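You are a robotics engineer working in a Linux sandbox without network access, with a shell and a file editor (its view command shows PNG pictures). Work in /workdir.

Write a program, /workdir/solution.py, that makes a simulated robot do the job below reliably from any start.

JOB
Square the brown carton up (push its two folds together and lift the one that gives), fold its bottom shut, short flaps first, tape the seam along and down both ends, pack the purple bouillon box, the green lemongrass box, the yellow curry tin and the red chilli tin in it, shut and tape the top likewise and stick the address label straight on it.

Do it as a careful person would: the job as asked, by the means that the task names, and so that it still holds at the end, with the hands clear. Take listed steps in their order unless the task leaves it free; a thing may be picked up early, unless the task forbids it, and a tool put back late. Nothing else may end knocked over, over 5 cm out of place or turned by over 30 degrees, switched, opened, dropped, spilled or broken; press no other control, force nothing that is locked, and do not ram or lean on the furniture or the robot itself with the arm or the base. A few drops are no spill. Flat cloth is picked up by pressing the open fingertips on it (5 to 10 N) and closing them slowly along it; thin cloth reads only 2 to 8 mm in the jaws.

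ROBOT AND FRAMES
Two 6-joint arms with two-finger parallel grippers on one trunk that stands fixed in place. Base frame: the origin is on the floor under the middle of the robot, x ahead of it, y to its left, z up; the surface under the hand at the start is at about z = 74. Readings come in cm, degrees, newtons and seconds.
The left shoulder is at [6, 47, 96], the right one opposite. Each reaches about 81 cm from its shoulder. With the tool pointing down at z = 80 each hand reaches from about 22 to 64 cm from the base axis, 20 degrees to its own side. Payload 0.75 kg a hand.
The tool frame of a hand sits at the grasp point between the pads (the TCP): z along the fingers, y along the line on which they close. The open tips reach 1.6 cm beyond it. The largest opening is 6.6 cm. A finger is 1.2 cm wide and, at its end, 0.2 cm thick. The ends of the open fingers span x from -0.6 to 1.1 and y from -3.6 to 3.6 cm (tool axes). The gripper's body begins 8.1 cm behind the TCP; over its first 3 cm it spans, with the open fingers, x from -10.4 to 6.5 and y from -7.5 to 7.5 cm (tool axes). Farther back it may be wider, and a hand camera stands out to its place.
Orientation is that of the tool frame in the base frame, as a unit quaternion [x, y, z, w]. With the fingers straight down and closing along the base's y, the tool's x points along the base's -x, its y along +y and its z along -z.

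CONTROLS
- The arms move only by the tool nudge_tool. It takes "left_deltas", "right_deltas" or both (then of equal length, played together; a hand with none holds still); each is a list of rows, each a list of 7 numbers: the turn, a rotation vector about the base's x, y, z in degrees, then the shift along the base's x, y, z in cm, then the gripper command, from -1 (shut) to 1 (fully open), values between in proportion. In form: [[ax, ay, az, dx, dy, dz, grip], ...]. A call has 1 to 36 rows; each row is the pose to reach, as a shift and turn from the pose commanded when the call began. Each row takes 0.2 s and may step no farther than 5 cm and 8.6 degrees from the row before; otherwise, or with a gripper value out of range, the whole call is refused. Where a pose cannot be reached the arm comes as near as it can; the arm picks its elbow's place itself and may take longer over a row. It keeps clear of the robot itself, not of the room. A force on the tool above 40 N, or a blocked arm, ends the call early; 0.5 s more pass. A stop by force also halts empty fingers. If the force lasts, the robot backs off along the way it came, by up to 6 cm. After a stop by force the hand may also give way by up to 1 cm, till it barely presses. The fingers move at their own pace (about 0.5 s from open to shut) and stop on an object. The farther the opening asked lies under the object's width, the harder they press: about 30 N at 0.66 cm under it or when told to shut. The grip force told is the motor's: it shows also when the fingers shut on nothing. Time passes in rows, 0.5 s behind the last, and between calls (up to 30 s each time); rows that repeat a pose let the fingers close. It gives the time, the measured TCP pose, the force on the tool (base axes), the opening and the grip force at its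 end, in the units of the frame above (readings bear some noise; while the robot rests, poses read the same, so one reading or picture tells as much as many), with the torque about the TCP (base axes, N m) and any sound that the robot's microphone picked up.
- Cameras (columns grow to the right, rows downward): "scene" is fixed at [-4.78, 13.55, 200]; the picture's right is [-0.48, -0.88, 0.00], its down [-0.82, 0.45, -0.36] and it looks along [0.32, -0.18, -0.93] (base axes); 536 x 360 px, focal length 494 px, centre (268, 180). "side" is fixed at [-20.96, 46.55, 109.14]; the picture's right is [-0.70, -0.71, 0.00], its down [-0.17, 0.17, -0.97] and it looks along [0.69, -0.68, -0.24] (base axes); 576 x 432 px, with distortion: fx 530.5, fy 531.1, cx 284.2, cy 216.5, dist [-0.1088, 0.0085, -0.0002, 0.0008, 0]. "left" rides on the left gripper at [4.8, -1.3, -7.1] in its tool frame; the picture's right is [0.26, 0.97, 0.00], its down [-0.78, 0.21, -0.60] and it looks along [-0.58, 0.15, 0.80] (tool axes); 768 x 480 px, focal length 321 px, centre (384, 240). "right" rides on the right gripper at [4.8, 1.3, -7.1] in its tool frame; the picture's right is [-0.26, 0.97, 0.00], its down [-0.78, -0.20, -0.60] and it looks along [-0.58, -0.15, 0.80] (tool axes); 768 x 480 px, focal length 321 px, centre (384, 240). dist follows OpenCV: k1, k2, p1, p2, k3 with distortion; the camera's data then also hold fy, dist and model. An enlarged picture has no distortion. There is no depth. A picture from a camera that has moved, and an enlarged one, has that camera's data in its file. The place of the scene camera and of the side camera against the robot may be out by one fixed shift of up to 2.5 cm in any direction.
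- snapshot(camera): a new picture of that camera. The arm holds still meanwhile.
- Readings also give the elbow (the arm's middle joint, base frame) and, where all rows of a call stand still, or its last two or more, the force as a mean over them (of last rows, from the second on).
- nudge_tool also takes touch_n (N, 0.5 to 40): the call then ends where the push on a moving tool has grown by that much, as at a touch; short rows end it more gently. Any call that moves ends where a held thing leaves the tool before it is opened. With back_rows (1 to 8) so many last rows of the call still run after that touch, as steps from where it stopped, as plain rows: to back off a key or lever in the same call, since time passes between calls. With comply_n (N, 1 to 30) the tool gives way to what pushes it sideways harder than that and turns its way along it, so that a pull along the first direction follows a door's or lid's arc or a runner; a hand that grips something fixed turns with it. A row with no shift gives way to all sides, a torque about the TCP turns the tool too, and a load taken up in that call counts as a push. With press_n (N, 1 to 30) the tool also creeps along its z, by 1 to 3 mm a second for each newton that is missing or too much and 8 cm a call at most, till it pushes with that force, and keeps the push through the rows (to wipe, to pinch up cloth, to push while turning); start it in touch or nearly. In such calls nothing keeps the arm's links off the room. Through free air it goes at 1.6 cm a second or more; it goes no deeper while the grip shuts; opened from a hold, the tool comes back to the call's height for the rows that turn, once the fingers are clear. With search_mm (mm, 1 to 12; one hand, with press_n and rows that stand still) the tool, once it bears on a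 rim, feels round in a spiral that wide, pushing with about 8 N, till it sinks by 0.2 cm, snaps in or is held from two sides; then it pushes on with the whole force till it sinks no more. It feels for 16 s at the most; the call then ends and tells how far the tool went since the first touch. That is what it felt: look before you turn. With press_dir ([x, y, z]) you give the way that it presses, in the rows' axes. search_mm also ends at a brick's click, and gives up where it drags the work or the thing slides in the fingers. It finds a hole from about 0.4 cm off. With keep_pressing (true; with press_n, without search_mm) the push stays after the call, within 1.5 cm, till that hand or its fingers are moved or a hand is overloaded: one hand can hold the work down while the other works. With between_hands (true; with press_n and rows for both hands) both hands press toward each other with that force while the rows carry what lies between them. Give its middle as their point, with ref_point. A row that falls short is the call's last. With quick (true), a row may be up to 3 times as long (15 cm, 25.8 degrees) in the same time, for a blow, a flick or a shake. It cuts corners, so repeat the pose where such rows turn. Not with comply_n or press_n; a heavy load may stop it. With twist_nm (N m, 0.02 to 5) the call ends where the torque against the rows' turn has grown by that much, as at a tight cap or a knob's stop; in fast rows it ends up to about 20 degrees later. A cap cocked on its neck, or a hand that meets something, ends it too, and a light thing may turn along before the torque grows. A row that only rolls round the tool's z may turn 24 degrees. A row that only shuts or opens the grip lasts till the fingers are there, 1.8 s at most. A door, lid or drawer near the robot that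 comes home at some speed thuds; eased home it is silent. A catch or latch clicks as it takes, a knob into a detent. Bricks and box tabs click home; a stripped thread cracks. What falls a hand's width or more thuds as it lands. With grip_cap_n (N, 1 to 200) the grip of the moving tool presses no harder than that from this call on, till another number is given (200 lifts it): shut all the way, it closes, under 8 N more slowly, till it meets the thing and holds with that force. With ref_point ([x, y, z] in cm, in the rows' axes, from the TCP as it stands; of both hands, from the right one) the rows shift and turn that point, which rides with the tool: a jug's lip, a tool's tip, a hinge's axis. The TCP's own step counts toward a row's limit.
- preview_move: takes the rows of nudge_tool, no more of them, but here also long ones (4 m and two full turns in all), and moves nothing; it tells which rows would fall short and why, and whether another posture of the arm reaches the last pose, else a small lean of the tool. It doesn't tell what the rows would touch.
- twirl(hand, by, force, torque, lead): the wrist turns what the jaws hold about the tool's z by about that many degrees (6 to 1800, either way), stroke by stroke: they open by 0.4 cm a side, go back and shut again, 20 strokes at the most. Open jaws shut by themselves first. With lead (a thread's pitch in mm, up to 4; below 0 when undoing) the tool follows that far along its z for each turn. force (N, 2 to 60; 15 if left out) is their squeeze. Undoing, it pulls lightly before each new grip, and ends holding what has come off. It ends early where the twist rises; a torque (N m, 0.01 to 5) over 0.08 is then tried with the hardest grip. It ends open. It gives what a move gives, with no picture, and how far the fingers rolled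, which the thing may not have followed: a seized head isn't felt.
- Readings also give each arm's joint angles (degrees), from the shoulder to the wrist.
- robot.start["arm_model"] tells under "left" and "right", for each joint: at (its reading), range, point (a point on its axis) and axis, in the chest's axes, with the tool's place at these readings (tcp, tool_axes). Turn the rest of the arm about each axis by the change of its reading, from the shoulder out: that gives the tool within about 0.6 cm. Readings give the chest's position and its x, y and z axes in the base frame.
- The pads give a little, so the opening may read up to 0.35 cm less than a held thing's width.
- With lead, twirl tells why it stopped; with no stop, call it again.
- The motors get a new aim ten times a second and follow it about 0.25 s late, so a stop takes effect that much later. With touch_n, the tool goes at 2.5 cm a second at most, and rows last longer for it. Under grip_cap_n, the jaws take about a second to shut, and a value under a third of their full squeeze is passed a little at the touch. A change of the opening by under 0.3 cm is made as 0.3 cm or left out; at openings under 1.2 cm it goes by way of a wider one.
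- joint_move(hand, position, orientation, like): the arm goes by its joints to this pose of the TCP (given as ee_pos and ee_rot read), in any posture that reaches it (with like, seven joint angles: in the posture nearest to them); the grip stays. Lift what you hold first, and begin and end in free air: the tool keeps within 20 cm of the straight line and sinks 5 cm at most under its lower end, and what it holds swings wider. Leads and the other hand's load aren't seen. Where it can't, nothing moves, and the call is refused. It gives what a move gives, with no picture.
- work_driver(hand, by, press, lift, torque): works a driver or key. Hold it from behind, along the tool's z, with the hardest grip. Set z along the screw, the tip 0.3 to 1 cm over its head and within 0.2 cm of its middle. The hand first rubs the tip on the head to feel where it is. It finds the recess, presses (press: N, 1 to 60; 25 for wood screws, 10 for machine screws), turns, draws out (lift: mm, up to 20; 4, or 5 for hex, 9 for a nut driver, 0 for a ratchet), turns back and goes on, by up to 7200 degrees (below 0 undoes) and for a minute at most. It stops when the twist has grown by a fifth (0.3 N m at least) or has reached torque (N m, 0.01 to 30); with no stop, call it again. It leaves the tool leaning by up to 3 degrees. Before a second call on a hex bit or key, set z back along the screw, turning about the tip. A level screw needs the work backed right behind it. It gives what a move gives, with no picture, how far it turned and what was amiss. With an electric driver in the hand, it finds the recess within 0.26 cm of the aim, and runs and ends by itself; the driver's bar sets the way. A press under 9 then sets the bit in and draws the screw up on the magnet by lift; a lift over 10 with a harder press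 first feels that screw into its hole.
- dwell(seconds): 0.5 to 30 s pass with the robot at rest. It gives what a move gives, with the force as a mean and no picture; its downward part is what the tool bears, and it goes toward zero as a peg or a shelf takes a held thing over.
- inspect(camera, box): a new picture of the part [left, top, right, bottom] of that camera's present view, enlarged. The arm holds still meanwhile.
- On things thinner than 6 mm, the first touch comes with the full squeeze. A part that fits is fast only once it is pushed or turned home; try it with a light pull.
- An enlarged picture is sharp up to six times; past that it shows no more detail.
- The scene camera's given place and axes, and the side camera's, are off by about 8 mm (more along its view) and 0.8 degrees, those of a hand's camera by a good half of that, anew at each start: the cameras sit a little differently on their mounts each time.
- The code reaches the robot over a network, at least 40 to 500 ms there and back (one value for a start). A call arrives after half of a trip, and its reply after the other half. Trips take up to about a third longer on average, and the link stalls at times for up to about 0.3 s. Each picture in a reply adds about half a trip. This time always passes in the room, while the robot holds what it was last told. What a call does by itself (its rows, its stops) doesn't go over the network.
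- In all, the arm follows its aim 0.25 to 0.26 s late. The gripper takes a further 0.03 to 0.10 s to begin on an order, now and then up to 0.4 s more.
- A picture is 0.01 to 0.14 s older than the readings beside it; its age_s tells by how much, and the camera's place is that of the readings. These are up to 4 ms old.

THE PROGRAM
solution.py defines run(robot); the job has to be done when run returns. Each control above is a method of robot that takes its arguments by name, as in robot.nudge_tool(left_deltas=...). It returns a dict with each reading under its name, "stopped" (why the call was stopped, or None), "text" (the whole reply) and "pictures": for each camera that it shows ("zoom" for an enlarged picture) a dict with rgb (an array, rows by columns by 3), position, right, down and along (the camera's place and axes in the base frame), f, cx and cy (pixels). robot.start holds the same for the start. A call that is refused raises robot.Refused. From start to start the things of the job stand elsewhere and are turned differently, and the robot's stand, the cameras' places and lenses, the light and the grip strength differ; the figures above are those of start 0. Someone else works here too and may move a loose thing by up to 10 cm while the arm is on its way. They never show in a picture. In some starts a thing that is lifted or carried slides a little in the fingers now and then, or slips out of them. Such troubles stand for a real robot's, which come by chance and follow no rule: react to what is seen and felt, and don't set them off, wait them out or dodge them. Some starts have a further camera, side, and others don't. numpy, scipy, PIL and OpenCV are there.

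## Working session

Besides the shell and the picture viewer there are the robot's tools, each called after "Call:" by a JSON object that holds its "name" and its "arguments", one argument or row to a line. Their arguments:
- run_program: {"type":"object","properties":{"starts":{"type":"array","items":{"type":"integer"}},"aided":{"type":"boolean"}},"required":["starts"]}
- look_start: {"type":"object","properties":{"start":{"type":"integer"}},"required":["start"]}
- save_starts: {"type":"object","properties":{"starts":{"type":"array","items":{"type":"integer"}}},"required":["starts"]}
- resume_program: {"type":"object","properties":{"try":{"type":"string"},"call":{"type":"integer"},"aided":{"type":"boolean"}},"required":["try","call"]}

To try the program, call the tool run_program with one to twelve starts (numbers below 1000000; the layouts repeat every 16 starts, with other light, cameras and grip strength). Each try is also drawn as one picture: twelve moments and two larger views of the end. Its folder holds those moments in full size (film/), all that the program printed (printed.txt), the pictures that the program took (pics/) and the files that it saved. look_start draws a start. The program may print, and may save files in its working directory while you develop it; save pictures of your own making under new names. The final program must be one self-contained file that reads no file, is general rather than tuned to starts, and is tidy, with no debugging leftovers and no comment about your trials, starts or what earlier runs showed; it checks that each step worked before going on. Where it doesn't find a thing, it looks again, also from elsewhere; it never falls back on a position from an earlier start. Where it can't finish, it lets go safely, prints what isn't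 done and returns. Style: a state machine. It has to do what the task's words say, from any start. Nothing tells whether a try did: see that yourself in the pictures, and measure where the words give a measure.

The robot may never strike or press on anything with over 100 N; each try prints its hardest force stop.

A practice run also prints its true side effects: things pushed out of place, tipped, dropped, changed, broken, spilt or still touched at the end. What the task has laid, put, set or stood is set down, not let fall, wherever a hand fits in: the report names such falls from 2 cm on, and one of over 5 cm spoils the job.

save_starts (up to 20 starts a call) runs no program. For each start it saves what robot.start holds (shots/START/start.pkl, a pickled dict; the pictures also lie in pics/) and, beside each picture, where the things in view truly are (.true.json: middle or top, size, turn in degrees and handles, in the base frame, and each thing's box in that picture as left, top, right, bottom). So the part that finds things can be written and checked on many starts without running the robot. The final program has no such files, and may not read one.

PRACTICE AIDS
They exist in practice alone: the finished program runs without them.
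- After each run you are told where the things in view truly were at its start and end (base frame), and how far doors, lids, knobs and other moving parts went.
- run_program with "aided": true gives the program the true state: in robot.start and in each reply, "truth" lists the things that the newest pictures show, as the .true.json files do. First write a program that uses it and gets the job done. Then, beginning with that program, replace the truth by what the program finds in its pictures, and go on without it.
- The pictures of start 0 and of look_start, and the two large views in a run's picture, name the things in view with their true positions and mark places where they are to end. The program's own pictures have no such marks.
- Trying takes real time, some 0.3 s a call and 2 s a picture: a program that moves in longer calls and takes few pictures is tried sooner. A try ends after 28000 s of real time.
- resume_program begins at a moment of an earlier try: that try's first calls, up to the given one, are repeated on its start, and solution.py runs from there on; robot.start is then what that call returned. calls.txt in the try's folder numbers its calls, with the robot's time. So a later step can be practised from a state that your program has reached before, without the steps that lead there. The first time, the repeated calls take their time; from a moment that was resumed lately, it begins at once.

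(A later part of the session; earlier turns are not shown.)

```bash
cd /workdir && cat src/p3_vision.py src/p4_things.py
```

```text
# -------------------------------------------------------------------- vision

# Colours in the plane of log(R/G) and log(G/B): direction, spread and full strength.
HUES = dict(card=(58, 20, 0.38), tape=(62, 12, 0.8), yellow=(80, 11, 0.9), green=(125, 25, 0.45),
            red=(8, 20, 0.8), purple=(-64, 28, 0.35))


def table_white(rgb):
    """The colour of the grey table top: the commonest bright tone that is nearly neutral."""
    p = cv2.blur(rgb, (3, 3))[::3, ::3].reshape(-1, 3) + 1.0
    p = p[p.mean(1) >= np.median(p.mean(1))]
    chroma, middle, white = np.log(p[:, :2] / p[:, 1:]), np.zeros(2), np.median(p, 0)
    for radius in (0.35, 0.2, 0.1, 0.06):
        near = np.linalg.norm(chroma - middle, axis=1) < radius
        if near.sum() > 20:
            middle, white = np.median(chroma[near], 0), np.median(p[near], 0)
    return white


def sample(image, uv):
    flat = uv.astype(np.float32).reshape(len(uv), -1, 2)
    return cv2.remap(image, flat[..., 0], flat[..., 1], cv2.INTER_LINEAR).reshape(uv.shape[:-1])


class View:
    """A picture and its camera; colours are taken relative to the table."""

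    def __init__(self, picture, white):
        self.rgb, self.f, self.centre = picture['rgb'], picture['f'], V(picture['cx'], picture['cy']) - 0.5
        self.camera = pose(np.column_stack([picture[k] for k in ('right', 'down', 'along')]), picture['position'])
        self.size = V(*self.rgb.shape[1::-1])
        p = (cv2.GaussianBlur(self.rgb.astype(np.float32), (0, 0), 0.7) / white + 0.03).astype(np.float32)
        a, b = np.log(p[..., 0] / p[..., 1]), np.log(p[..., 1] / p[..., 2])
        self.light, self.hue, self.chroma = p.mean(2), np.degrees(np.arctan2(b, a)), np.hypot(a, b)
        self.dark = self.shade(0.45)

    def shade(self, level):
        return ((self.light < level) & (self.chroma < 0.15) | (self.light < 0.09)).astype(np.float32)

    def hidden(self, colour):
        """Where the dark robot may hide a colour; small things have deep shadows that must not count."""
        return self.dark * 0 if colour == 'paper' else self.dark if colour == 'card' else self.shade(0.22)

    def tint(self, colour):
        """How strongly each pixel shows a colour, from 0 to 1."""
        if colour == 'paper':
            return np.clip((self.light - 0.45) / 0.7, 0, 1) * (self.chroma < 0.2)
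        hue, spread, full = HUES[colour]
        strength = np.clip(self.chroma / full * 2 - 1.2, 0, 0.8) / 0.8 if colour == 'tape' else np.clip(self.chroma / full, 0, 1)
        tint = strength * np.clip(2 - np.abs(wrap(self.hue - hue)) / spread, 0, 1)
        return cv2.morphologyEx(tint, cv2.MORPH_CLOSE, np.ones((5, 5), np.uint8)) if colour in ('purple', 'green') else tint

    def local(self, points):
        return at(inv(self.camera), points)

    def flat(self, points):
        return self.centre + self.f * points[..., :2] / np.maximum(points[..., 2:], 1e-3)

    def pixel(self, points):
        return self.flat(self.local(points))

    def shows(self, points):
        """Which points lie in the picture with no dark part of the robot on them."""
        uv = self.pixel(points)
        return ((uv > 2) & (uv < self.size - 3)).all(-1) & (sample(self.dark, uv) < 0.3)

    def outlines(self, solids):
        """Per convex solid (camera frame): its outline's pixels, and its corners as blends of the solid's."""
        out = {}
        for k, P in enumerate(solids):
            front, eye = P[:, 2] > 0.5, np.eye(len(P))
            W = [eye[i] for i in np.flatnonzero(front)]
            W += [eye[i] + (eye[j] - eye[i]) * (P[i, 2] - 0.5) / (P[i, 2] - P[j, 2])
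                  for i in np.flatnonzero(front) for j in np.flatnonzero(~front)]
            if len(W) > 2:
                uv = self.flat(np.array(W) @ P)
                order = cv2.convexHull(uv.astype(np.float32), returnPoints=False)[:, 0]
                out[k] = uv[order], np.array(W)[order]
        return out

    def rim(self, solids):
        """Points on the solids' common silhouette: solid, blend of its corners, pixel, outward normal, pixels per mm."""
        cover, rows = np.zeros(self.light.shape, np.uint8), []
        for k, (uv, W) in self.outlines(solids).items():
            cv2.fillConvexPoly(cover, np.round(uv * 8).astype(np.int32), 1, cv2.LINE_8, 3)
            depth = W @ solids[k][:, 2]
            for i in range(len(uv)):
                a, d = uv[i - 1], uv[i] - uv[i - 1] + 1e-9
                ends = np.sort([(4 - a) / d, (self.size - 5 - a) / d], axis=0)
                lo, hi = max(0, *ends[0]), min(1, *ends[1])
                n = int(norm(d) * (hi - lo) / max(3, 0.4 * self.f / max(depth[i - 1], depth[i], 12)) + 0.5)
                if n > 0:
                    t = (lo + (hi - lo) * (np.arange(n) + 0.5) / n)[:, None]
                    near = (1 - t) / depth[i - 1] + t / depth[i]
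                    s = t / depth[i] / near
                    rows.append((np.full(n, k), W[i - 1] * (1 - s) + W[i] * s, a + t * d,
                                 np.tile(unit([d[1], -d[0]]), (n, 1)), 0.1 * self.f * near[:, 0]))
        if not rows:
            return None
        which, W, uv, normal, scale = map(np.concatenate, zip(*rows))
        across = np.maximum(scale, 1)[:, None, None] * normal[:, None] * V(2, 4.5, -2.5)[:, None]
        inside = sample(cover.astype(np.float32), uv[:, None] + across)
        keep = (inside[:, :2].max(1) < 0.3) & (inside[:, 2] > 0.5) & (scale < 8)
        return [x[keep] for x in (which, W, uv, normal, scale)] if keep.any() else None


def find_edges(tint, dark, uv, step, reach):
    """After how many steps outward the colour ends, whether it does so against a free background,
    and whether the starting point is hidden."""
    w, rows = max(3, reach // 5), np.arange(len(uv))
    line = uv[:, None] + step[:, None] * np.arange(-reach - w - 1, reach + w + 2)[:, None]
    dark = sample(dark, line)
    colour, shade = (np.cumsum(np.pad(x, ((0, 0), (1, 0))), axis=1) for x in (sample(tint, line), dark))
    drop = (2 * colour[:, w:-w] - colour[:, :-2 * w] - colour[:, 2 * w:]) / w
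    blocked = shade[:, 2 * w:] - shade[:, w:-w] > 0.4 * w
    offset = np.arange(drop.shape[1]) - reach - 1.5
    i = np.argmax((drop * ~blocked * np.exp(-0.5 * (offset / reach) ** 2))[:, 1:-1], axis=1) + 1
    a, b, c = drop[rows, i - 1], drop[rows, i], drop[rows, i + 1]
    good = (b > 0.33) & (b >= a) & (b >= c) & ~blocked[rows, i] & (dark[rows, i + 2 * w] < 0.5)
    return offset[i] + 0.5 * (a - c) / np.minimum(a - 2 * b + c, -1e-3), good, dark[:, reach + w - 2:reach + w + 6].max(1) > 0.5


class Fit:
    """Fits the silhouette of model(x), a list of convex solids, to a colour in some views.

    spread holds the prior deviations, or the covariance, of x; reach is how far the rim is sought, in mm.
    share is the part of the visible rim that was found, count the number of its points."""

    def __init__(self, views, colour, model, start, spread, reach, tolerance=2.5):
        start, spread = np.array(start, float), np.asarray(spread, float)
        self.x, self.cov = start.copy(), spread if spread.ndim == 2 else np.diag(spread ** 2)
        self.share, self.count, prior = 0.0, 0, np.linalg.inv(self.cov)
        images = [(view, view.tint(colour), view.hidden(colour)) for view in views]
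        reaches = [reach] + [int(max(5, reach * 0.62 ** k)) for k in range(int(np.log(max(reach, 5) / 5) / 0.478) + 3)]
        for reach in reaches:
            variants = [np.array(model(self.x + d)) for d in np.vstack([0 * start, 0.01 * np.eye(len(start))])]
            parts = [p for p in (self.measure(*image, variants, reach) for image in images) if p]
            if not parts:
                self.share, self.count = 0.0, 0
                return
            J, found, good, hidden = map(np.concatenate, zip(*parts))
            step = np.zeros(len(start))
            for scale in (1.0, 0.6, 0.4, 0.3):
                weight = good / (1 + ((found - J @ step) / (scale * reach)) ** 2) ** 2 / max(2.0, reach / 3) ** 2
                self.cov = np.linalg.inv(J.T * weight @ J + prior)
                step = self.cov @ (J.T * weight @ found + prior @ (start - self.x))
            self.x += step
            hit = good & (np.abs(found - J @ step) < tolerance)
            self.count, self.share = int(hit.sum()), hit.sum() / max(1, (hit | ~hidden).sum())

    @staticmethod
    def measure(view, tint, dark, variants, reach):
        """Per rim point: its motion with each parameter and its distance to the edge (mm), and find_edges' flags."""
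        rim = view.rim(view.local(variants[0]))
        if rim is None:
            return None
        which, W, uv, normal, scale = rim
        stride = np.maximum(scale, 0.9)
        found, good, hidden = find_edges(tint, dark, uv, normal * stride[:, None], reach)
        across = np.array([np.sum(view.pixel(np.einsum('nk,nkj->nj', W, S[which])) * normal, 1) for S in variants])
        return ((across[1:] - across[0]) / 0.01 / scale).T, found * stride / scale, good, hidden


def search(view, colour, solids, level, region, yaws, around=None):
    """Slide the solids' footprint over a level; gives its best contrast, x, y and yaw in the region (x0, x1, y0, y1)."""
    k = 3.0
    r = int(k * (max(np.linalg.norm(S[:, :2], axis=1).max() for S in list(solids) + (around or [])) + 2))
    xs, ys = (np.arange(lo * k - r, hi * k + r) / k for lo, hi in (region[:2], region[2:]))
    image = sample(view.tint(colour), view.pixel(np.stack(np.meshgrid(xs, ys, [level]), -1)[:, :, 0]))

    def footprint(shapes, yaw):
        mask = np.zeros((2 * r + 1, 2 * r + 1), np.uint8)
        for S in shapes:
            cv2.fillConvexPoly(mask, cv2.convexHull(np.round((S @ turn(Z, yaw).T)[:, :2] * k + r).astype(np.int32)), 1)
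        return mask

    best = []
    for yaw in yaws:
        inside = footprint(solids, yaw)
        ring = (footprint(around, yaw) if around else cv2.dilate(inside, cv2.getStructuringElement(cv2.MORPH_ELLIPSE, (11, 11)))) & (1 - inside)
        score = cv2.matchTemplate(image, (inside / inside.sum() - ring / ring.sum()).astype(np.float32), cv2.TM_CCORR)
        row, column = np.unravel_index(score.argmax(), score.shape)
        best.append((float(score.max()), xs[column + r], ys[row + r], yaw))
    return max(best)


def likeliest(views, colour, model, options):
    """The option whose silhouette covers the most of a colour and the least of anything else."""
    images = [((view.tint(colour) - 0.45) * (1 - view.hidden(colour)))[::2, ::2] for view in views]

    def score(x):
        solids, total = model(x), 0.0
        for view, evidence in zip(views, images):
            cover = np.zeros(evidence.shape, np.uint8)
            for uv, _ in view.outlines(view.local(solids)).values():
                cv2.fillConvexPoly(cover, np.round(uv * 4).astype(np.int32), 1, cv2.LINE_8, 3)
            total += float(np.sum(evidence * cover))
        return total
    return max(options, key=score)


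def coverage(view, colour, points):
    """The share of the visible points that show a colour; None if too few are visible."""
    seen = view.shows(points)
    return float(np.mean(sample(view.tint(colour), view.pixel(points[seen])) > 0.4)) if seen.mean() > 0.7 else None


class Eyes:
    """The cameras. errors holds what calibration finds: the scene camera's shift and turn, then for each arm
    its joint offsets and its camera's shift and turn on the mount, then the flat carton's x, y and yaw."""

    def __init__(self, hands):
        self.hands, pictures = hands, hands.robot.start['pictures']
        self.white = {name: table_white(pictures[name]['rgb']) for name in ('scene', 'left', 'right')}
        self.forget()
        self.overview = self.view(pictures['scene'])

    def forget(self):
        self.errors = np.zeros(33)
        self.doubt = np.diag(np.r_[[1.8] * 3, [0.6] * 3, ([2.0] * 6 + [0.3, 0.3, 0.5] + [0.4] * 3) * 2, 5, 5, 5] ** 2)

    def true_camera(self, view, errors):
        if view.arm is None:
            return nudged(errors, view.given[:3, 3]) @ view.given
        own = errors[6:18] if view.arm.side == 'left' else errors[18:30]
        return view.arm.correction(view.reading, own[:6]) @ view.given @ nudged(own[6:], np.zeros(3))

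    def view(self, picture, arm=None):
        view = View(picture, self.white[arm.side if arm else 'scene'])
        view.given, view.arm, view.reading = view.camera, arm, arm and arm.reading
        view.camera = self.true_camera(view, self.errors)
        return view

    def hand(self, arm):
        return self.view(self.hands.call('snapshot', camera=arm.side)['pictures'][arm.side], arm)

    def scene(self, points=None, border=5.0):
        """The scene camera's picture, enlarged on the points if there are any."""
        if points is None:
            return self.view(self.hands.call('snapshot', camera='scene')['pictures']['scene'])
        whole, points = self.overview, np.reshape(points, (-1, 3))
        uv, pad = whole.pixel(points), border * whole.f / whole.local(points)[:, 2].min()
        half = whole.size * np.clip(((np.ptp(uv, axis=0) / 2 + pad) / whole.size).max(), 1 / 12, 0.5)
        middle = np.clip((uv.min(0) + uv.max(0)) / 2, half, whole.size - half)
        box = [int(round(c)) for c in np.r_[middle - half, middle + half]]
        return self.view(self.hands.call('inspect', camera='scene', box=box)['pictures']['zoom'])

    def calibrate(self, view, solids):
        """Refine the errors from one more picture of the flat carton; tells whether it fitted."""
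        def model(x):
            camera = nudged(x[33:], view.camera[:3, 3]) @ self.true_camera(view, x)
            return at(view.camera @ inv(camera) @ on_table(*x[30:33]), solids)
        view.camera = self.true_camera(view, self.errors)
        doubt = np.diag(np.r_[np.zeros(33), [0.08] * 3, [0.15] * 3] ** 2)
        doubt[:33, :33] = self.doubt
        unsure = view.arm is None or np.trace(self.doubt[6:12, 6:12] if view.arm.side == 'left' else self.doubt[18:24, 18:24]) > 12
        fit = Fit([view], 'card', model, np.r_[self.errors, np.zeros(6)], doubt, 70 if unsure else 25)
        if fit.share < 0.7 or fit.count < 60:
            return False
        self.errors, self.doubt = fit.x[:33], fit.cov[:33, :33]
        self.overview.camera = self.true_camera(self.overview, self.errors)
        for arm, offset in zip(self.hands.arms, (self.errors[6:12], self.errors[18:24])):
            arm.offset = offset
            arm.goal = arm.pose
        return True


# -------------------------------------------------------------------- things

BOARD, FLAP = 0.35, 7.55
FRONT, RIGHT, BACK, LEFT = range(4)
CUBE = grid((0, 1), (0, 1), (0, 1))
ROLLER = V(14.15, -5.05, 0)
GUN_LEVEL = 2.9


def carton_solids(square, upper, lower):
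    """Walls and flaps in the front wall's frame: x along it, y from the upper flaps to the lower ones, z inward.
    square is the angle between the walls; a flap's angle is 0 when open and 90 when shut."""
    across, corner, out = V(cosd(square), 0, sind(square)), V(-11, 0, BOARD / 2), []
    for k, (d, length) in enumerate(((X, 22), (across, 15), (-X, 22), (-across, 15))):
        outward, half = V(d[2], 0, -d[0]), (5.1, 4.72)[k % 2]
        out.append(corner - Y * half + CUBE @ np.array([d * length, Y * 2 * half, outward * BOARD]))
        for end, a in ((-Y, upper[k]), (Y, lower[k])):
            along, face = end * cosd(a) - outward * sind(a), outward * cosd(a) + end * sind(a)
            hinge = corner + end * half + (outward - face) * BOARD / 2 + d * BOARD
            out.append(hinge + CUBE @ np.array([d * (length - 2 * BOARD), along * FLAP, face * BOARD]))
        corner = corner + d * length
    return np.array(out)


def alike(*solids):
    """The solids with equally many corners."""
    return np.array([np.resize(S, (max(map(len, solids)), 3)) for S in solids])


FLAT_CARTON = carton_solids(2, [0] * 4, [0] * 4) + Z * BOARD / 2
GUN_RED = alike(drum(3.7, 0.9, 3.7, (2.4, 2.6)), grid((-15.3, -2.4), (-2.85, -0.75), (-1.5, 1.5)))
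GUN_TAPE = alike(drum(3.7, 0.9, 5.42, (-2.4, 2.4)), drum(*ROLLER[:2], 1.25, (-2.4, 2.4)))


class Thing:
    """Something rigid that lies on the table. place is its x, y and yaw, once it has been seen.
    extents are the blocks that it takes up; region and yaws tell where it is sought."""

    def __init__(self, name, colour, solids, extents, region, yaws, around=None):
        self.name, self.colour, self.solids, self.extents = name, colour, solids, extents
        self.region, self.yaws, self.around, self.place, self.level = region, yaws, around, None, 0.0

    def posed(self, place):
        return shifted(on_table(*place), Z * self.level)

    @property
    def pose(self):
        return self.posed(self.place)

    @property
    def points(self):
        return at(self.pose, self.solids).reshape(-1, 3)

    def blocks(self, place=None):
        return [block(self.posed(self.place if place is None else place), *extent) for extent in self.extents]

    def fit(self, views, place, spread=0.8, reach=12):
        """Refine a place; tells whether the thing is there."""
        spread = spread, spread, 5 * spread if len(self.yaws) > 1 else 1e-3
        fit = Fit(views, self.colour, lambda x: at(self.posed(x), self.solids), place, spread, reach)
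        found = fit.share > 0.55 and fit.count > 14 and np.trace(fit.cov[:2, :2]) < 0.06
        if found:
            self.place = fit.x
        return found

    def seek(self, view, region=None):
        """The likeliest place in a picture, or None."""
        top = TABLE + self.level + self.solids[0][:, 2].max() - 0.3
        score, *place = search(view, self.colour, self.solids, top, region or self.region, self.yaws, self.around)
        return V(*place) if score > 0.3 else None


class Good(Thing):
    """One of the things to pack; row is its side of the carton."""

    def __init__(self, name, colour, size, row):
        length, self.width, self.height = size
        self.row, self.round, r = row, length == self.width, self.width / 2
        extent = (-length / 2, length / 2), (-r, r), (0, self.height)
        if self.round:
            solids = alike(drum(0, 0, r - 0.3, (self.height - 0.05, self.height)), drum(0, 0, r - 0.12, (0, self.height - 0.9)))
            self.hull = drum(0, 0, r, extent[2])
        else:
            solids, self.hull = alike(grid(*extent)), grid(*extent, 4)
        super().__init__(name, colour, solids, [extent + (r * self.round,)], (18, 68, -34, 36), [0] if self.round else range(0, 180, 6))

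    def grasp(self, side, lean, off=0.0):
        """Tool pose in the thing's frame; the hand leans toward the given side, where its camera is."""
        return pose(turn(Z, side)) @ tip_pose(aim(tilt(-X, lean), X), V(off, 0, self.height - 2.5))

    def sides(self, step):
        return range(0, 360, step if self.round else 180)


def new_things():
    """The goods in the order of packing, the flat carton, the tape gun and the label on its feeder."""
    goods = [Good('purple bouillon box', 'purple', (9.8, 5.0, 3.2), 1), Good('green lemongrass box', 'green', (11.0, 4.4, 3.4), -1),
             Good('yellow curry tin', 'yellow', (5.2, 5.2, 3.8), 1), Good('red chilli tin', 'red', (4.6, 4.6, 3.6), -1)]
    flat = Thing('carton', 'card', FLAT_CARTON, [((-11.4, 26.4), (-12.7, 12.7), (0, 1.4))], (22, 62, -36, 10), range(-150, -28, 4))
    gun = Thing('tape gun', 'red', GUN_RED + Z * GUN_LEVEL,
                [((-15.4, -2), (-3, -0.6), (0, 4.6)), ((-1.8, 9.2), (-4.6, 6.4), (0, 6), 5.5), ((-3, 15.4), (-6.3, -1), (0, 5.5))],
                (26, 72, -68, -20), range(-80, 81, 4))
    paper, feeder = ((-5.7, 5.7), (-3.8, 3.8), (7.48, 7.52)), ((-3.4, 8.5), (-6, 6), (0, 7.5))
    label = Thing('address label', 'paper', alike(grid(*paper)), [paper, feeder], (42, 70, -4, 32), range(-50, 51, 4), [grid(*feeder)])
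    return goods, flat, gun, label


class Box:
    """The erected carton, which stands on its open flaps or, once upright, on its taped bottom.
    state holds its x, y and yaw, the angle between its walls and the angles of its upper and lower flaps.
    Its frame lies on the table under its middle, with x along the seam to the right and y to the back."""

    def __init__(self, place, square, upright):
        self.name, self.upright, self.level = 'carton', upright, 5.25 if upright else 12.6
        self.state = np.r_[place, square, [0] * 4, [90 * upright] * 4].astype(float)
        self.top = self.level + 5.1 + BOARD

    @property
    def pose(self):
        return on_table(*self.state[:3])

    @property
    def flaps(self):
        return self.state[4:8]

    def solids(self, state):
        T = on_table(*state[:3]) @ pose(np.column_stack([X, -Z, Y]), Z * self.level - 7.5 * heading(state[3]) - Y * BOARD / 2)
        return at(T, carton_solids(state[3], state[4:8], state[8:]))

    @property
    def points(self):
        return self.solids(self.state).reshape(-1, 3)

    def blocks(self):
        """The space within the walls, up to the highest flap, and the upper flaps."""
        x = 11 + BOARD + 7.5 * abs(cosd(self.state[3]))
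        return [block(self.pose, (-x, x), (-7.5 - BOARD, 7.5 + BOARD), (0, self.points[:, 2].max() - TABLE))] + self.shell()[1::2]

    def shell(self):
        """The walls and the upper flaps as obstacles."""
        out = []
        for k, half in enumerate((11, 7.5, 11, 7.5)):
            out += [block(self.hinge(k), (-half, half), (-BOARD, 0), (-10, 0)),
                    block(self.hinge(k) @ pose(turn(X, -self.flaps[k])), (-half, half), (-BOARD, 0), (0, FLAP))]
        return out

    def hinge(self, k):
        """Frame in the middle of an upper flap's crease: y inward, z up."""
        across = heading(self.state[3])
        middle, inward = ((-7.5 * across, Y), (11 * X, np.cross(Z, across)), (7.5 * across, -Y), (-11 * X, np.cross(across, Z)))[k]
        return self.pose @ pose(np.column_stack([np.cross(inward, Z), inward, Z]), middle + Z * (self.level + (5.1, 4.72)[k % 2]))

    def fit(self, views, unsure=(), wide=False):
        """Refine the state; unsure flaps are first tried at all angles, and wide looks far around."""
        state = self.state.copy()
        vary = lambda i, values: likeliest(views, 'card', self.solids, [state + np.eye(12)[i] * (x - state[i]) for x in values])
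        for span in (12, 6, 3) if wide else ():
            for i, scale in ((0, 1), (1, 1), (2, 5), (0, 1), (1, 1), (2, 5)):
                state = vary(i, state[i] + scale * np.linspace(-span, span, 13))
        for k in unsure:
            state = vary(4 + k, sorted(range(-40, 101, 10), key=lambda a: abs(a - state[4 + k])))
        fit = Fit(views, 'card', self.solids, state, [1, 1, 4, 2.5] + [6] * 4 + [0.5 if self.upright else 5] * 4, 24, 3.0)
        found = fit.share > 0.7 and fit.count > 50
        if found:
            self.state = fit.x
        return found


def on_flap(a, r, off=0.0, x=0.0):
    """In a hinge's frame: the point r from the crease and off above the outer face of a flap at the angle a."""
    return V(x, r * sind(a) - (BOARD + off) * cosd(a), r * cosd(a) + (BOARD + off) * sind(a))


def flap_pinch(a, camera, lean=0.0, r=5.3, x=0.0):
    """Tool pose round a flap, with the camera toward x (1) or -x (-1) and the hand leaning that way."""
    return tip_pose(turn(X, -a) @ aim(tilt(-camera * X, lean), camera * X), on_flap(a, r, -BOARD / 2, x))


def fingertip(p, camera, out, lean=0.0, width=OPEN):
    """Tool pose with the inner fingertip at p, the hand tilted out over the wall."""
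    R = aim(tilt(Y, out) * cosd(lean) - camera * X * sind(lean), camera * X)
    return tip_pose(R, p, np.sign(R[1, 1]) * (width / 2 + 0.1))


def give(a, most):
    """How far arm and carton yield while a flap is pushed through the angle a."""
    return Y * most * np.clip(a / 25, 0, 1) * max(0, cosd(a)) * (1 + a / 150)


def tuck(camera, first, out):
    """Rows of angle, tool pose and opening that push a short flap round and squeeze it to its wall."""
    rows = []
    for a in np.r_[np.arange(first, 90, 7.5), np.linspace(90, 161, 10)]:
        p = on_flap(a, np.interp(a, (90, 161), (5.6, 4.7)), 0.1, -1.5 * camera) + give(a, 1.0)
        t = np.interp(a, (0, 80, 161), (out, 22, 17))
        width = OPEN if a < 100 else min(OPEN, (p[1] + 0.3) / cosd(t))
        rows.append((a, fingertip(p, camera, t, np.interp(a, (50, 100), (0, 12)), width), width))
    return rows


def gun_pose(x, z, lean):
    """The hanging gun in the frame of the carton's top: its roller at x and z, its handle leaning to the left."""
    along = tilt(X, lean)
    R = np.column_stack([along, np.cross(-Y, along), -Y])
    return pose(R, V(x, 0, z) - R @ ROLLER)
```

```bash
cd /workdir && cat src/p5_bench.py; cat devhook.py build.py ed.py lg.py
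```

```text
# ----------------------------------------------------------------- the bench

class Bench:
    """What is known of the table: finds the things and moves the goods about."""

    def __init__(self, robot):
        self.hands = Hands(robot)
        self.eyes = Eyes(self.hands)
        self.left, self.right = self.hands.arms
        self.goods, self.flat, self.gun, self.label = new_things()
        self.packed, self.box = [], None
        self.edge, self.work = None, None
        self.put_back = None

    @property
    def loose(self):
        return [good for good in self.goods if good not in self.packed]

    def note(self, thing):
        self.hands.obstacles[thing.name] = thing.blocks()

    def park(self, *arms):
        for arm in arms:
            if np.abs(arm.reading - PARKED).max() > 5:
                arm.travel(PARKED + arm.offset)

    def peek(self, arm, target, sides):
        """A hand camera's picture of a point, from one of the offsets in sides."""
        poses = [arm.look_pose(target + side, target, heading(a) + Z / 5) for side in sides for a in range(0, 360, 30)]
        poses = [T for T in poses if self.hands.allows(arm, [T], room=3)]
        if not poses:
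            raise Trouble('no place to look from')
        arm.goto([arm.choose(poses, lambda T: [T])])
        return self.eyes.hand(arm)

    def views(self, region, arms):
        """Pictures of a region: from the scene camera, again with the free arms out of its way, then from their cameras."""
        yield self.eyes.scene()
        self.park(*arms)
        yield self.eyes.scene()
        x0, x1, y0, y1 = region
        for y in np.interp((0.5, 0.2, 0.8), (0, 1), (y0, y1)):
            target = V((x0 + x1) / 2, y, TABLE)
            arm = min(arms, key=lambda arm: norm(arm.shoulder - target))
            yield self.peek(arm, target, [unit((arm.shoulder - target) * (1, 1, 0)) * d + Z * 38 for d in (10, 18, 26)])
            self.park(arm)

    def confirm(self, thing, view, place):
        """Measure a thing that a picture suggests at a place."""
        if place is None:
            return False
        close = view if view.arm else self.eyes.scene(at(thing.posed(place), thing.solids))
        if thing.fit([close], place, 1.0):
            self.note(thing)
            return True
        return False

    def locate(self, things, arms):
        missing = list(things)
        for view in self.views(np.array([t.region for t in things]).mean(0), arms):
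            missing = [t for t in missing if not self.confirm(t, view, t.seek(view))]
            if not missing:
                return
        raise Trouble('did not find the ' + ' and the '.join(t.name for t in missing))

    def sight(self, thing, arm):
        """A last look with the hand that is about to take a thing."""
        expected, views = thing.place, [self.eyes.hand(arm)]
        if not (thing.fit(views, expected, 0.6, 10) or thing.fit(views + [self.eyes.scene(thing.points)], expected, 0.6, 10)):
            raise Trouble(f'the {thing.name} is not where it was')
        self.note(thing)

    def see_box(self, *arms, unsure=(), needed=True):
        """Fit the carton to the scene camera's picture and to those of the given hands."""
        views = [self.eyes.scene(self.box.points)] + [self.eyes.hand(arm) for arm in arms]
        found = self.box.fit(views, unsure) or needed and self.box.fit([self.eyes.scene()] + views, unsure, wide=True)
        if needed and not found:
            raise Trouble('the carton does not look as it should')
        self.note(self.box)
        return found

    # Moving the goods

    def grasps(self, good, arm, place, kinds, blocks=None):
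        """The grasps (tool poses in the thing's frame) by which an arm can take a good at a place."""
        for lean, off in kinds:
            for side in good.sides(20):
                K = good.grasp(side, lean, off)
                if self.can_hold(good, arm, on_table(*place) @ K, blocks):
                    yield K

    def can_hold(self, good, arm, T, blocks=None):
        return self.hands.allows(arm, [shifted(T, Z * 6), T], blocks or self.hands.blocks([good.name]), good.width + 1.7)

    def packing_grasps(self, good, place, blocks=None):
        return self.grasps(good, self.right, place, [(30, 0), (18, 0)] if good.round else [(8, 0.7), (0, 2), (14, 0)], blocks)

    def moving_grasps(self, good, arm, place, blocks=None):
        kinds = [(15, 0), (30, 0), (-15, 0), (-28, 0)] if good.round else [(0, 0), (15, 0), (0, 2), (28, 1), (-15, 0)]
        return self.grasps(good, arm, place, kinds, blocks)

    def packable(self, good, place, blocks=None):
        return next(self.packing_grasps(good, place, blocks), None) is not None

    def later_blocks(self):
        """What will stand on the table, apart from the goods, while the carton is packed."""
        box = Box(self.work + Y, 90, True)
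        box.flaps[[FRONT, BACK]] = -28
        return box.blocks() + self.gun.blocks() + self.label.blocks()

    def gettable(self, good, place):
        blocks = self.later_blocks()
        return self.packable(good, place, blocks) or next(self.moving_grasps(good, self.left, place, blocks), None) is not None

    def free_places(self, good, keep_clear):
        """Places on the table with room for a good, the nearest first."""
        blocks, places = self.hands.blocks([good.name]), []
        for x in np.arange(self.edge + 2.5, 60, 1.5):
            for y in np.arange(-30, 22, 1.5):
                for yaw in [0] if good.round else range(0, 180, 15):
                    hull = at(on_table(x, y, yaw), good.hull[good.hull[:, 2] == 0] + Z)
                    if hull[:, 0].min() > self.edge - 0.5 and hull[:, 0].max() < 62 and hull[:, 1].max() < 22:
                        room = min(distance(blocks, hull).min(), distance(keep_clear, hull).min() + 1.2)
                        if room > 1.5:
                            places.append((norm(good.place[:2] - (x, y)) - 2.5 * min(room, 4), x, y, yaw))
        return [V(*place[1:]) for place in sorted(places)]

    def plan_move(self, good, keep_clear, suits):
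        """Arm, grasp and goal for moving a good to a place that suits, or None."""
        grasps = [(arm, K) for arm in self.hands.arms for K in self.moving_grasps(good, arm, good.place)]
        for place in self.free_places(good, keep_clear) if grasps else ():
            if suits(place):
                for arm, K in grasps:
                    for yaw in good.sides(40):
                        if self.can_hold(good, arm, on_table(*place + (0, 0, yaw)) @ K):
                            return arm, K, place + (0, 0, yaw)
        return None

    def take(self, good, arm, K):
        other = self.left if arm is self.right else self.right
        self.park(other)
        arm.grip(min(OPEN, good.width + 1.7), hold=0)
        arm.goto([shifted(good.pose @ K, Z * 6), good.pose @ K])
        arm.move(shifted(good.pose @ K, Z * 4.5))
        self.sight(good, arm)
        T = good.pose @ K
        arm.move(shifted(T, Z * 2.8))
        arm.settle(shifted(T, Z * 2.8), 1)
        arm.shift(-Z * 2.8, cm=1.0, loaded=True)
        arm.grip(0, hold=3, grip_cap_n=22 if good.round else 12)
        if abs(arm.width - good.width) > 0.8:
            raise Trouble(f'missed the {good.name}')
        K = inv(good.pose) @ arm.pose
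        arm.held, origin = at(inv(K), good.hull), good.place
        self.put_back = lambda: self.set_down(good, arm, K, origin)
        del self.hands.obstacles[good.name]
        arm.shift(Z * 6, cm=2, carrying=True)

    def check_grip(self, good, arm):
        if abs(arm.width - good.width) > 0.8:
            self.put_back = None
            raise Trouble(f'lost the {good.name}')

    def release(self, good, arm):
        self.put_back, arm.held = None, np.zeros((0, 3))
        arm.grip(min(OPEN, good.width + 1.0), grip_cap_n=200)

    def set_down(self, good, arm, K, place):
        self.check_grip(good, arm)
        T = on_table(*place) @ K
        arm.goto([shifted(T, Z * 6), T])
        self.check_grip(good, arm)
        arm.move([shifted(T, Z * 1.5), shifted(T, Z * 0.7), T], cm=1.5, loaded=True, carrying=True)
        self.release(good, arm)
        good.place = place
        self.note(good)
        arm.shift(Z * 7, loaded=True)

    def move_good(self, good, arm, K, place):
        self.take(good, arm, K)
        self.set_down(good, arm, K, place)
        self.park(arm)

    def move_aside(self, good, keep_clear):
        """Take a good out of the way, to a place from which it can be packed later."""
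        later = self.later_blocks() + self.hands.blocks([good.name, 'carton'])
        plan = good is self.loose[0] and self.plan_move(good, keep_clear, lambda place: self.packable(good, place, later))
        plan = plan or self.plan_move(good, keep_clear, lambda place: self.gettable(good, place))
        if plan:
            self.move_good(good, *plan)
        return bool(plan)

    def bring_in_reach(self, good):
        """Move a good to where the right hand can take it, after moving one that blocks this."""
        keep_clear, suits = self.box.blocks(), lambda place: self.packable(good, place)
        plan = self.plan_move(good, keep_clear, suits)
        if plan:
            return self.move_good(good, *plan)
        for other in self.loose[1:]:
            del self.hands.obstacles[other.name]
            plan = self.plan_move(good, keep_clear, suits)
            self.note(other)
            wanted = plan and [block(on_table(*place), (-7.5, 7.5), (-6, 6), (0, 5)) for place in (plan[2], good.place)]
            if plan and self.move_aside(other, keep_clear + wanted):
                return None
        raise Trouble(f'no way to get at the {good.name}')


# ---- development hook (not part of the final program)
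import sys as _sys, os as _os, pickle as _pk, glob as _glob, re as _re, traceback as _tb, time as _time, builtins as _bi
np.set_printoptions(precision=1, suppress=True, linewidth=220)
_log = open('log.txt', 'w', buffering=1)
def LOG(*a): _bi.print(*a, file=_log)
def print(*a): LOG('!!', *a); _bi.print(*a)
def _where():
    f, out = _sys._getframe(1), []
    while f:
        s = f.f_locals.get('self')
        if isinstance(s, Bench) and f.f_code.co_name not in ('run', 'g', '<lambda>', '<listcomp>', '<dictcomp>', '<genexpr>'): out.append(f'{f.f_code.co_name}:{f.f_lineno}')
        f = f.f_back
    return '<'.join(out[:1] + out[1:][-1:])
def _drawn(view, solids, colour):
    im = np.ascontiguousarray(view.rgb[..., ::-1]); S = view.local(np.array(solids))
    for uv, W in view.outlines(S).values(): cv2.polylines(im, [np.round(np.clip(uv, -1e5, 1e5) * 8).astype(np.int32)], True, (255, 200, 0), 1, cv2.LINE_AA, 3)
    r = view.rim(S)
    if r:
        st = np.maximum(r[4], .9); f, g, h = find_edges(view.tint(colour), view.hidden(colour), r[2], r[3] * st[:, None], 5); hit = g & (np.abs(f * st / r[4]) < 3)
        for p, a, b in zip(r[2], hit, h):
            if a or not b: cv2.circle(im, tuple(np.round(p).astype(int).tolist()), 2, (0, 255, 0) if a else (0, 0, 255), -1)
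    return im
class _Tap:
    def __init__(s, robot): s.robot, s.start, s.Refused, s.n, s.job, s.truth, s.move, s.t, s.fits = robot, robot.start, robot.Refused, 0, None, {}, None, 0, 0
    def __getattr__(s, name):
        def call(**k):
            s.n += 1
            try: r = getattr(s.robot, name)(**k)
            except s.Refused as e: LOG(s.n, _where(), name, 'REFUSED', str(e)[:200]); s.n -= DEV.get('refused', 0); raise
            s.t = r.get('time_s', s.t)
            if 'truth' in r: s.truth = {t['name']: t for t in r['truth']}
            line = f"{s.n} {s.t:.0f}s {_where()} {name[:5]}"
            if name in ('nudge_tool', 'joint_move', 'dwell'):
                s.move = s.n, r['time_s'], r['right_ee_pos']
                for a in s.job.hands.arms:
                    if a.side + '_deltas' in k or k.get('hand') == a.side:
                        a.read(r)
                        line += f" {a.side[0].upper()}{len(k.get(a.side + '_deltas', []))} tip{a.tip} " + (f"lag{a.lag} a{gap(a.goal, a.pose)[1]:.0f} F{a.force.round()} w{a.width:.2f}" if name != 'joint_move' else f'q{a.q.round()}')
                text = r['text']; extra = _re.findall(r'(?:heard|sound)[^\n]*', text) + [l for l in text.split('\n') if 'short' in l]
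                line += ''.join(' | ' + x[:200] for x in extra) + (f" STOP {r['stopped']}" if r['stopped'] else '')
            else: line += ' ' + k.get('camera', '')
            LOG(_re.sub(r'\[ +', '[', _re.sub(r' +', ' ', line)).replace('. ', ' ').replace('.]', ']'))
            if name == 'nudge_tool' and _where().split('<')[-1].split(':')[0] in DEV.get('probe', ()):
                cv2.imwrite(f'f{s.n:03d}_probe.jpg', s.inspect(camera='scene', box=[160, 70, 428, 250])['pictures']['zoom']['rgb'][..., ::-1]); LOG('      ' + _true_box() + ''.join(f" gun{v['centre']} y{v['yaw']} t{v['tilt']}" for n, v in s.truth.items() if n == 'red tape gun' and 'tape' in _where()))
            return r
        return call
def _true_box():
    t = _tap.truth
    if 'brown carton' not in t: return ''
    c = t['brown carton']; out = f"truth front{V(*c['centre'])} yaw {c['yaw']} tilt {c['tilt']}"
    if 'brown carton back wall' in t: out += f" mid{(V(*c['centre']) + t['brown carton back wall']['centre']) / 2}"
    return out + ' ' + ' '.join(''.join(w[0] for w in n.split()[2:]) + f"{v['now']:.0f}" for n, v in t.items() if n.startswith('brown carton ') and 'now' in v)
_fit = Fit.__init__
def _fit2(self, views, colour, model, *a, **k):
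    _fit(self, views, colour, model, *a, **k); _tap.fits += 1; tag = f'{_tap.n:03d}_{_tap.fits:03d}'
    line = f'    fit {tag} {colour} share {self.share:.2f} n {self.count}'
    if len(self.x) < 20:
        line += f' x{self.x} sd {np.sqrt(np.trace(self.cov[:2, :2])):.2f}'
        T = _tap.truth
        if colour == 'card': line += '\n      ' + _true_box()
        for n, v in T.items():
            if colour != 'card' and (n.startswith(colour) and 'gun' not in n or colour in ('red', 'tape') and n == 'red tape gun' or colour == 'paper' and 'label' in n) and 'centre' in v: line += f" | {n.split()[-1]} {v['centre']} {v.get('yaw')} t{v.get('tilt')}"
    LOG(_re.sub(r'\[ +', '[', _re.sub(r'(?<=\S) +', ' ', line)))
    if len(self.x) < 20 or self.share < 0.8:
        for i, v in enumerate(views): cv2.imwrite(f'f{tag}_{i}.jpg', _drawn(v, model(self.x), colour), [cv2.IMWRITE_JPEG_QUALITY, 80])
Fit.__init__ = _fit2
_cov = coverage
def coverage(view, colour, points):
    r = _cov(view, colour, points); im = np.ascontiguousarray(view.rgb[..., ::-1]); LOG('    coverage', r)
    for p in view.pixel(points): cv2.circle(im, tuple(np.round(np.clip(p, -1e4, 1e4)).astype(int).tolist()), 1, (255, 0, 0), -1)
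    cv2.imwrite(f'f{_tap.n:03d}_cov.jpg', im); return r
class _P(_pk.Pickler):
    def persistent_id(s, o): return 'robot' if o is _tap else o.__name__ if isinstance(o, type) and globals().get(o.__name__) is o else None
class _U(_pk.Unpickler):
    def persistent_load(s, p): return _tap if p == 'robot' else globals()[p]
class _Stop(Exception): pass
def _state(name, f):
    def g(self):
        LOG(f'== {name} at call {_tap.move and _tap.move[0]} t {_tap.t:.0f} cpu {_time.process_time():.0f}')
        if _tap.move:
            with open(f'job_{_tap.move[1]:.1f}_{name}.pkl', 'wb') as h:
                _pk.dump((_tap.move, name), h); o = self.eyes.overview; keep = dict(o.__dict__)
                for k in ('rgb', 'light', 'hue', 'chroma', 'dark'): o.__dict__.pop(k, None)
                _P(h).dump(self); o.__dict__.update(keep)
        if name == DEV.get('stop') or (name, self.done) == DEV.get('stop'): raise _Stop
        try: return f(self)
        except Trouble:
            LOG('   ', ' '.join(f'{x.name}:{x.lineno}' for x in _tb.extract_tb(_sys.exc_info()[2])[1:])); self.troubled = getattr(self, 'troubled', 0) + 1
            for cam in ('scene', 'left', 'right') if DEV.get('shots', 1) else ():
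                cv2.imwrite(f'f{_tap.n + 1:03d}_trouble_{cam}.jpg', (self.eyes.scene(grid((25, 60), (-35, 5), (80, 80))) if cam == 'scene' else self.eyes.hand(getattr(self, cam))).rgb[..., ::-1])
            LOG('      ' + _true_box())
            if self.troubled > DEV.get('troubles', 99): LOG('!!', name, _sys.exc_info()[1]); _bi.print(name, _sys.exc_info()[1]); raise _Stop
            raise
    return g
for _n in DEV_STATES: setattr(Job, _n, _state(_n, getattr(Job, _n)))
def run(robot):
    global _tap
    _tap = _Tap(robot); t = robot.start['time_s']; state = 'survey'
    if t > 0:
        hits = []
        for p in sorted(_glob.glob(f'/workdir/runs/*/job_{t:.1f}_*.pkl'), key=lambda p: (p.split('/')[3], -_os.path.getmtime(p))):
            move, name = _pk.load(open(p, 'rb'))
            if np.abs(np.subtract(move[2], robot.start['right_ee_pos'])).max() < 0.3 and DEV.get('state', name) == name: hits.append(p)
        h = open(hits[-1], 'rb'); _tap.move, state = _pk.load(h); job = _U(h).load(); _tap.n = _tap.move[0]; job.troubled = 0; LOG('resumed', hits[-1])
        state = DEV.get('then', state); exec(DEV.get('fix', ''), globals(), dict(job=job))
    else: job = Job(_tap)
    _tap.job = job
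    try: job.run(state)
    except _Stop: LOG('stopped')
    except Exception: LOG(_tb.format_exc()); _bi.print(_tb.format_exc()[-400:])
    LOG(f'end t {_tap.t:.0f} cpu {_time.process_time():.0f}')
"""python3 build.py [final | key=value ...]"""
import sys,glob,re
src=''.join(open(f).read() for f in sorted(glob.glob('/workdir/src/p*.py')))
if sys.argv[1:]!=['final']:
    DEV={}
    for a in sys.argv[1:]:
        k,v=a.split('=',1)
        try: DEV[k]=eval(v) if k!='fix' else v
        except NameError: DEV[k]=v
    job=src[src.index('class Job'):]
    states=sorted(n for n in set(re.findall(r"'(\w+)'",job)) if f'    def {n}(self):' in job)
    src+=f'\n\nDEV = {DEV!r}\nDEV_STATES = {states!r}\n'+open('/workdir/devhook.py').read()
    print(DEV,len(states),'states')
compile(src,'solution.py','exec'); open('/workdir/solution.py','w').write(src)
"""from ed import *: sub(part, old, new)"""
import glob
def sub(part, old, new, n=1):
    p=glob.glob(f'/workdir/src/p{part}_*.py')[0]; s=open(p).read()
    assert s.count(old)==n, (part, s.count(old), old[:80])
    open(p,'w').write(s.replace(old,new))
def between(part, a, b, new):
    """replace from the start of a up to (not including) b"""
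    p=glob.glob(f'/workdir/src/p{part}_*.py')[0]; s=open(p).read()
    assert s.count(a)==1,(s.count(a),a); i=s.index(a); j=s.index(b,i+1)
    open(p,'w').write(s[:i]+new+s[j:])
"""python3 lg.py RUN [-s summary | from to] : condensed logs"""
import sys,glob,re
for d in sorted(glob.glob(f'/workdir/runs/{sys.argv[1]}*')):
    L=open(d+'/log.txt').read().split('\n')
    if len(sys.argv)==2:
        out=[]
        for l in L:
            m=re.match(r'== (\w+) at call (\w+) t (\d+)',l)
            if m: out.append(f'{m[1]}@{m[2]}')
            elif l.startswith('!!') or l.startswith('end') or 'Error' in l: out.append('['+l[:150]+']')
            elif 'REFUSED' in l: out.append('(refused '+l.split()[0]+')')
            elif ' STOP ' in l: out.append('(stop '+l.split()[0]+' '+l.split(' STOP ')[1][:40]+')')
        print(d.split('/')[-1],' '.join(out))
    else:
        a,b=int(sys.argv[2]),int(sys.argv[3]); n=0; print(d.split('/')[-1])
        for l in L:
            m=re.match(r'(\d+) ',l)
            if m: n=int(m[1])
            if a<=n<=b and l.strip() and not re.search(r' (snaps|inspe) \w+$',l) and ('-j' in sys.argv or ' joint ' not in l or 'STOP' in l or 'REFUSED' in l): print(l.replace(' nudge',''))
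```

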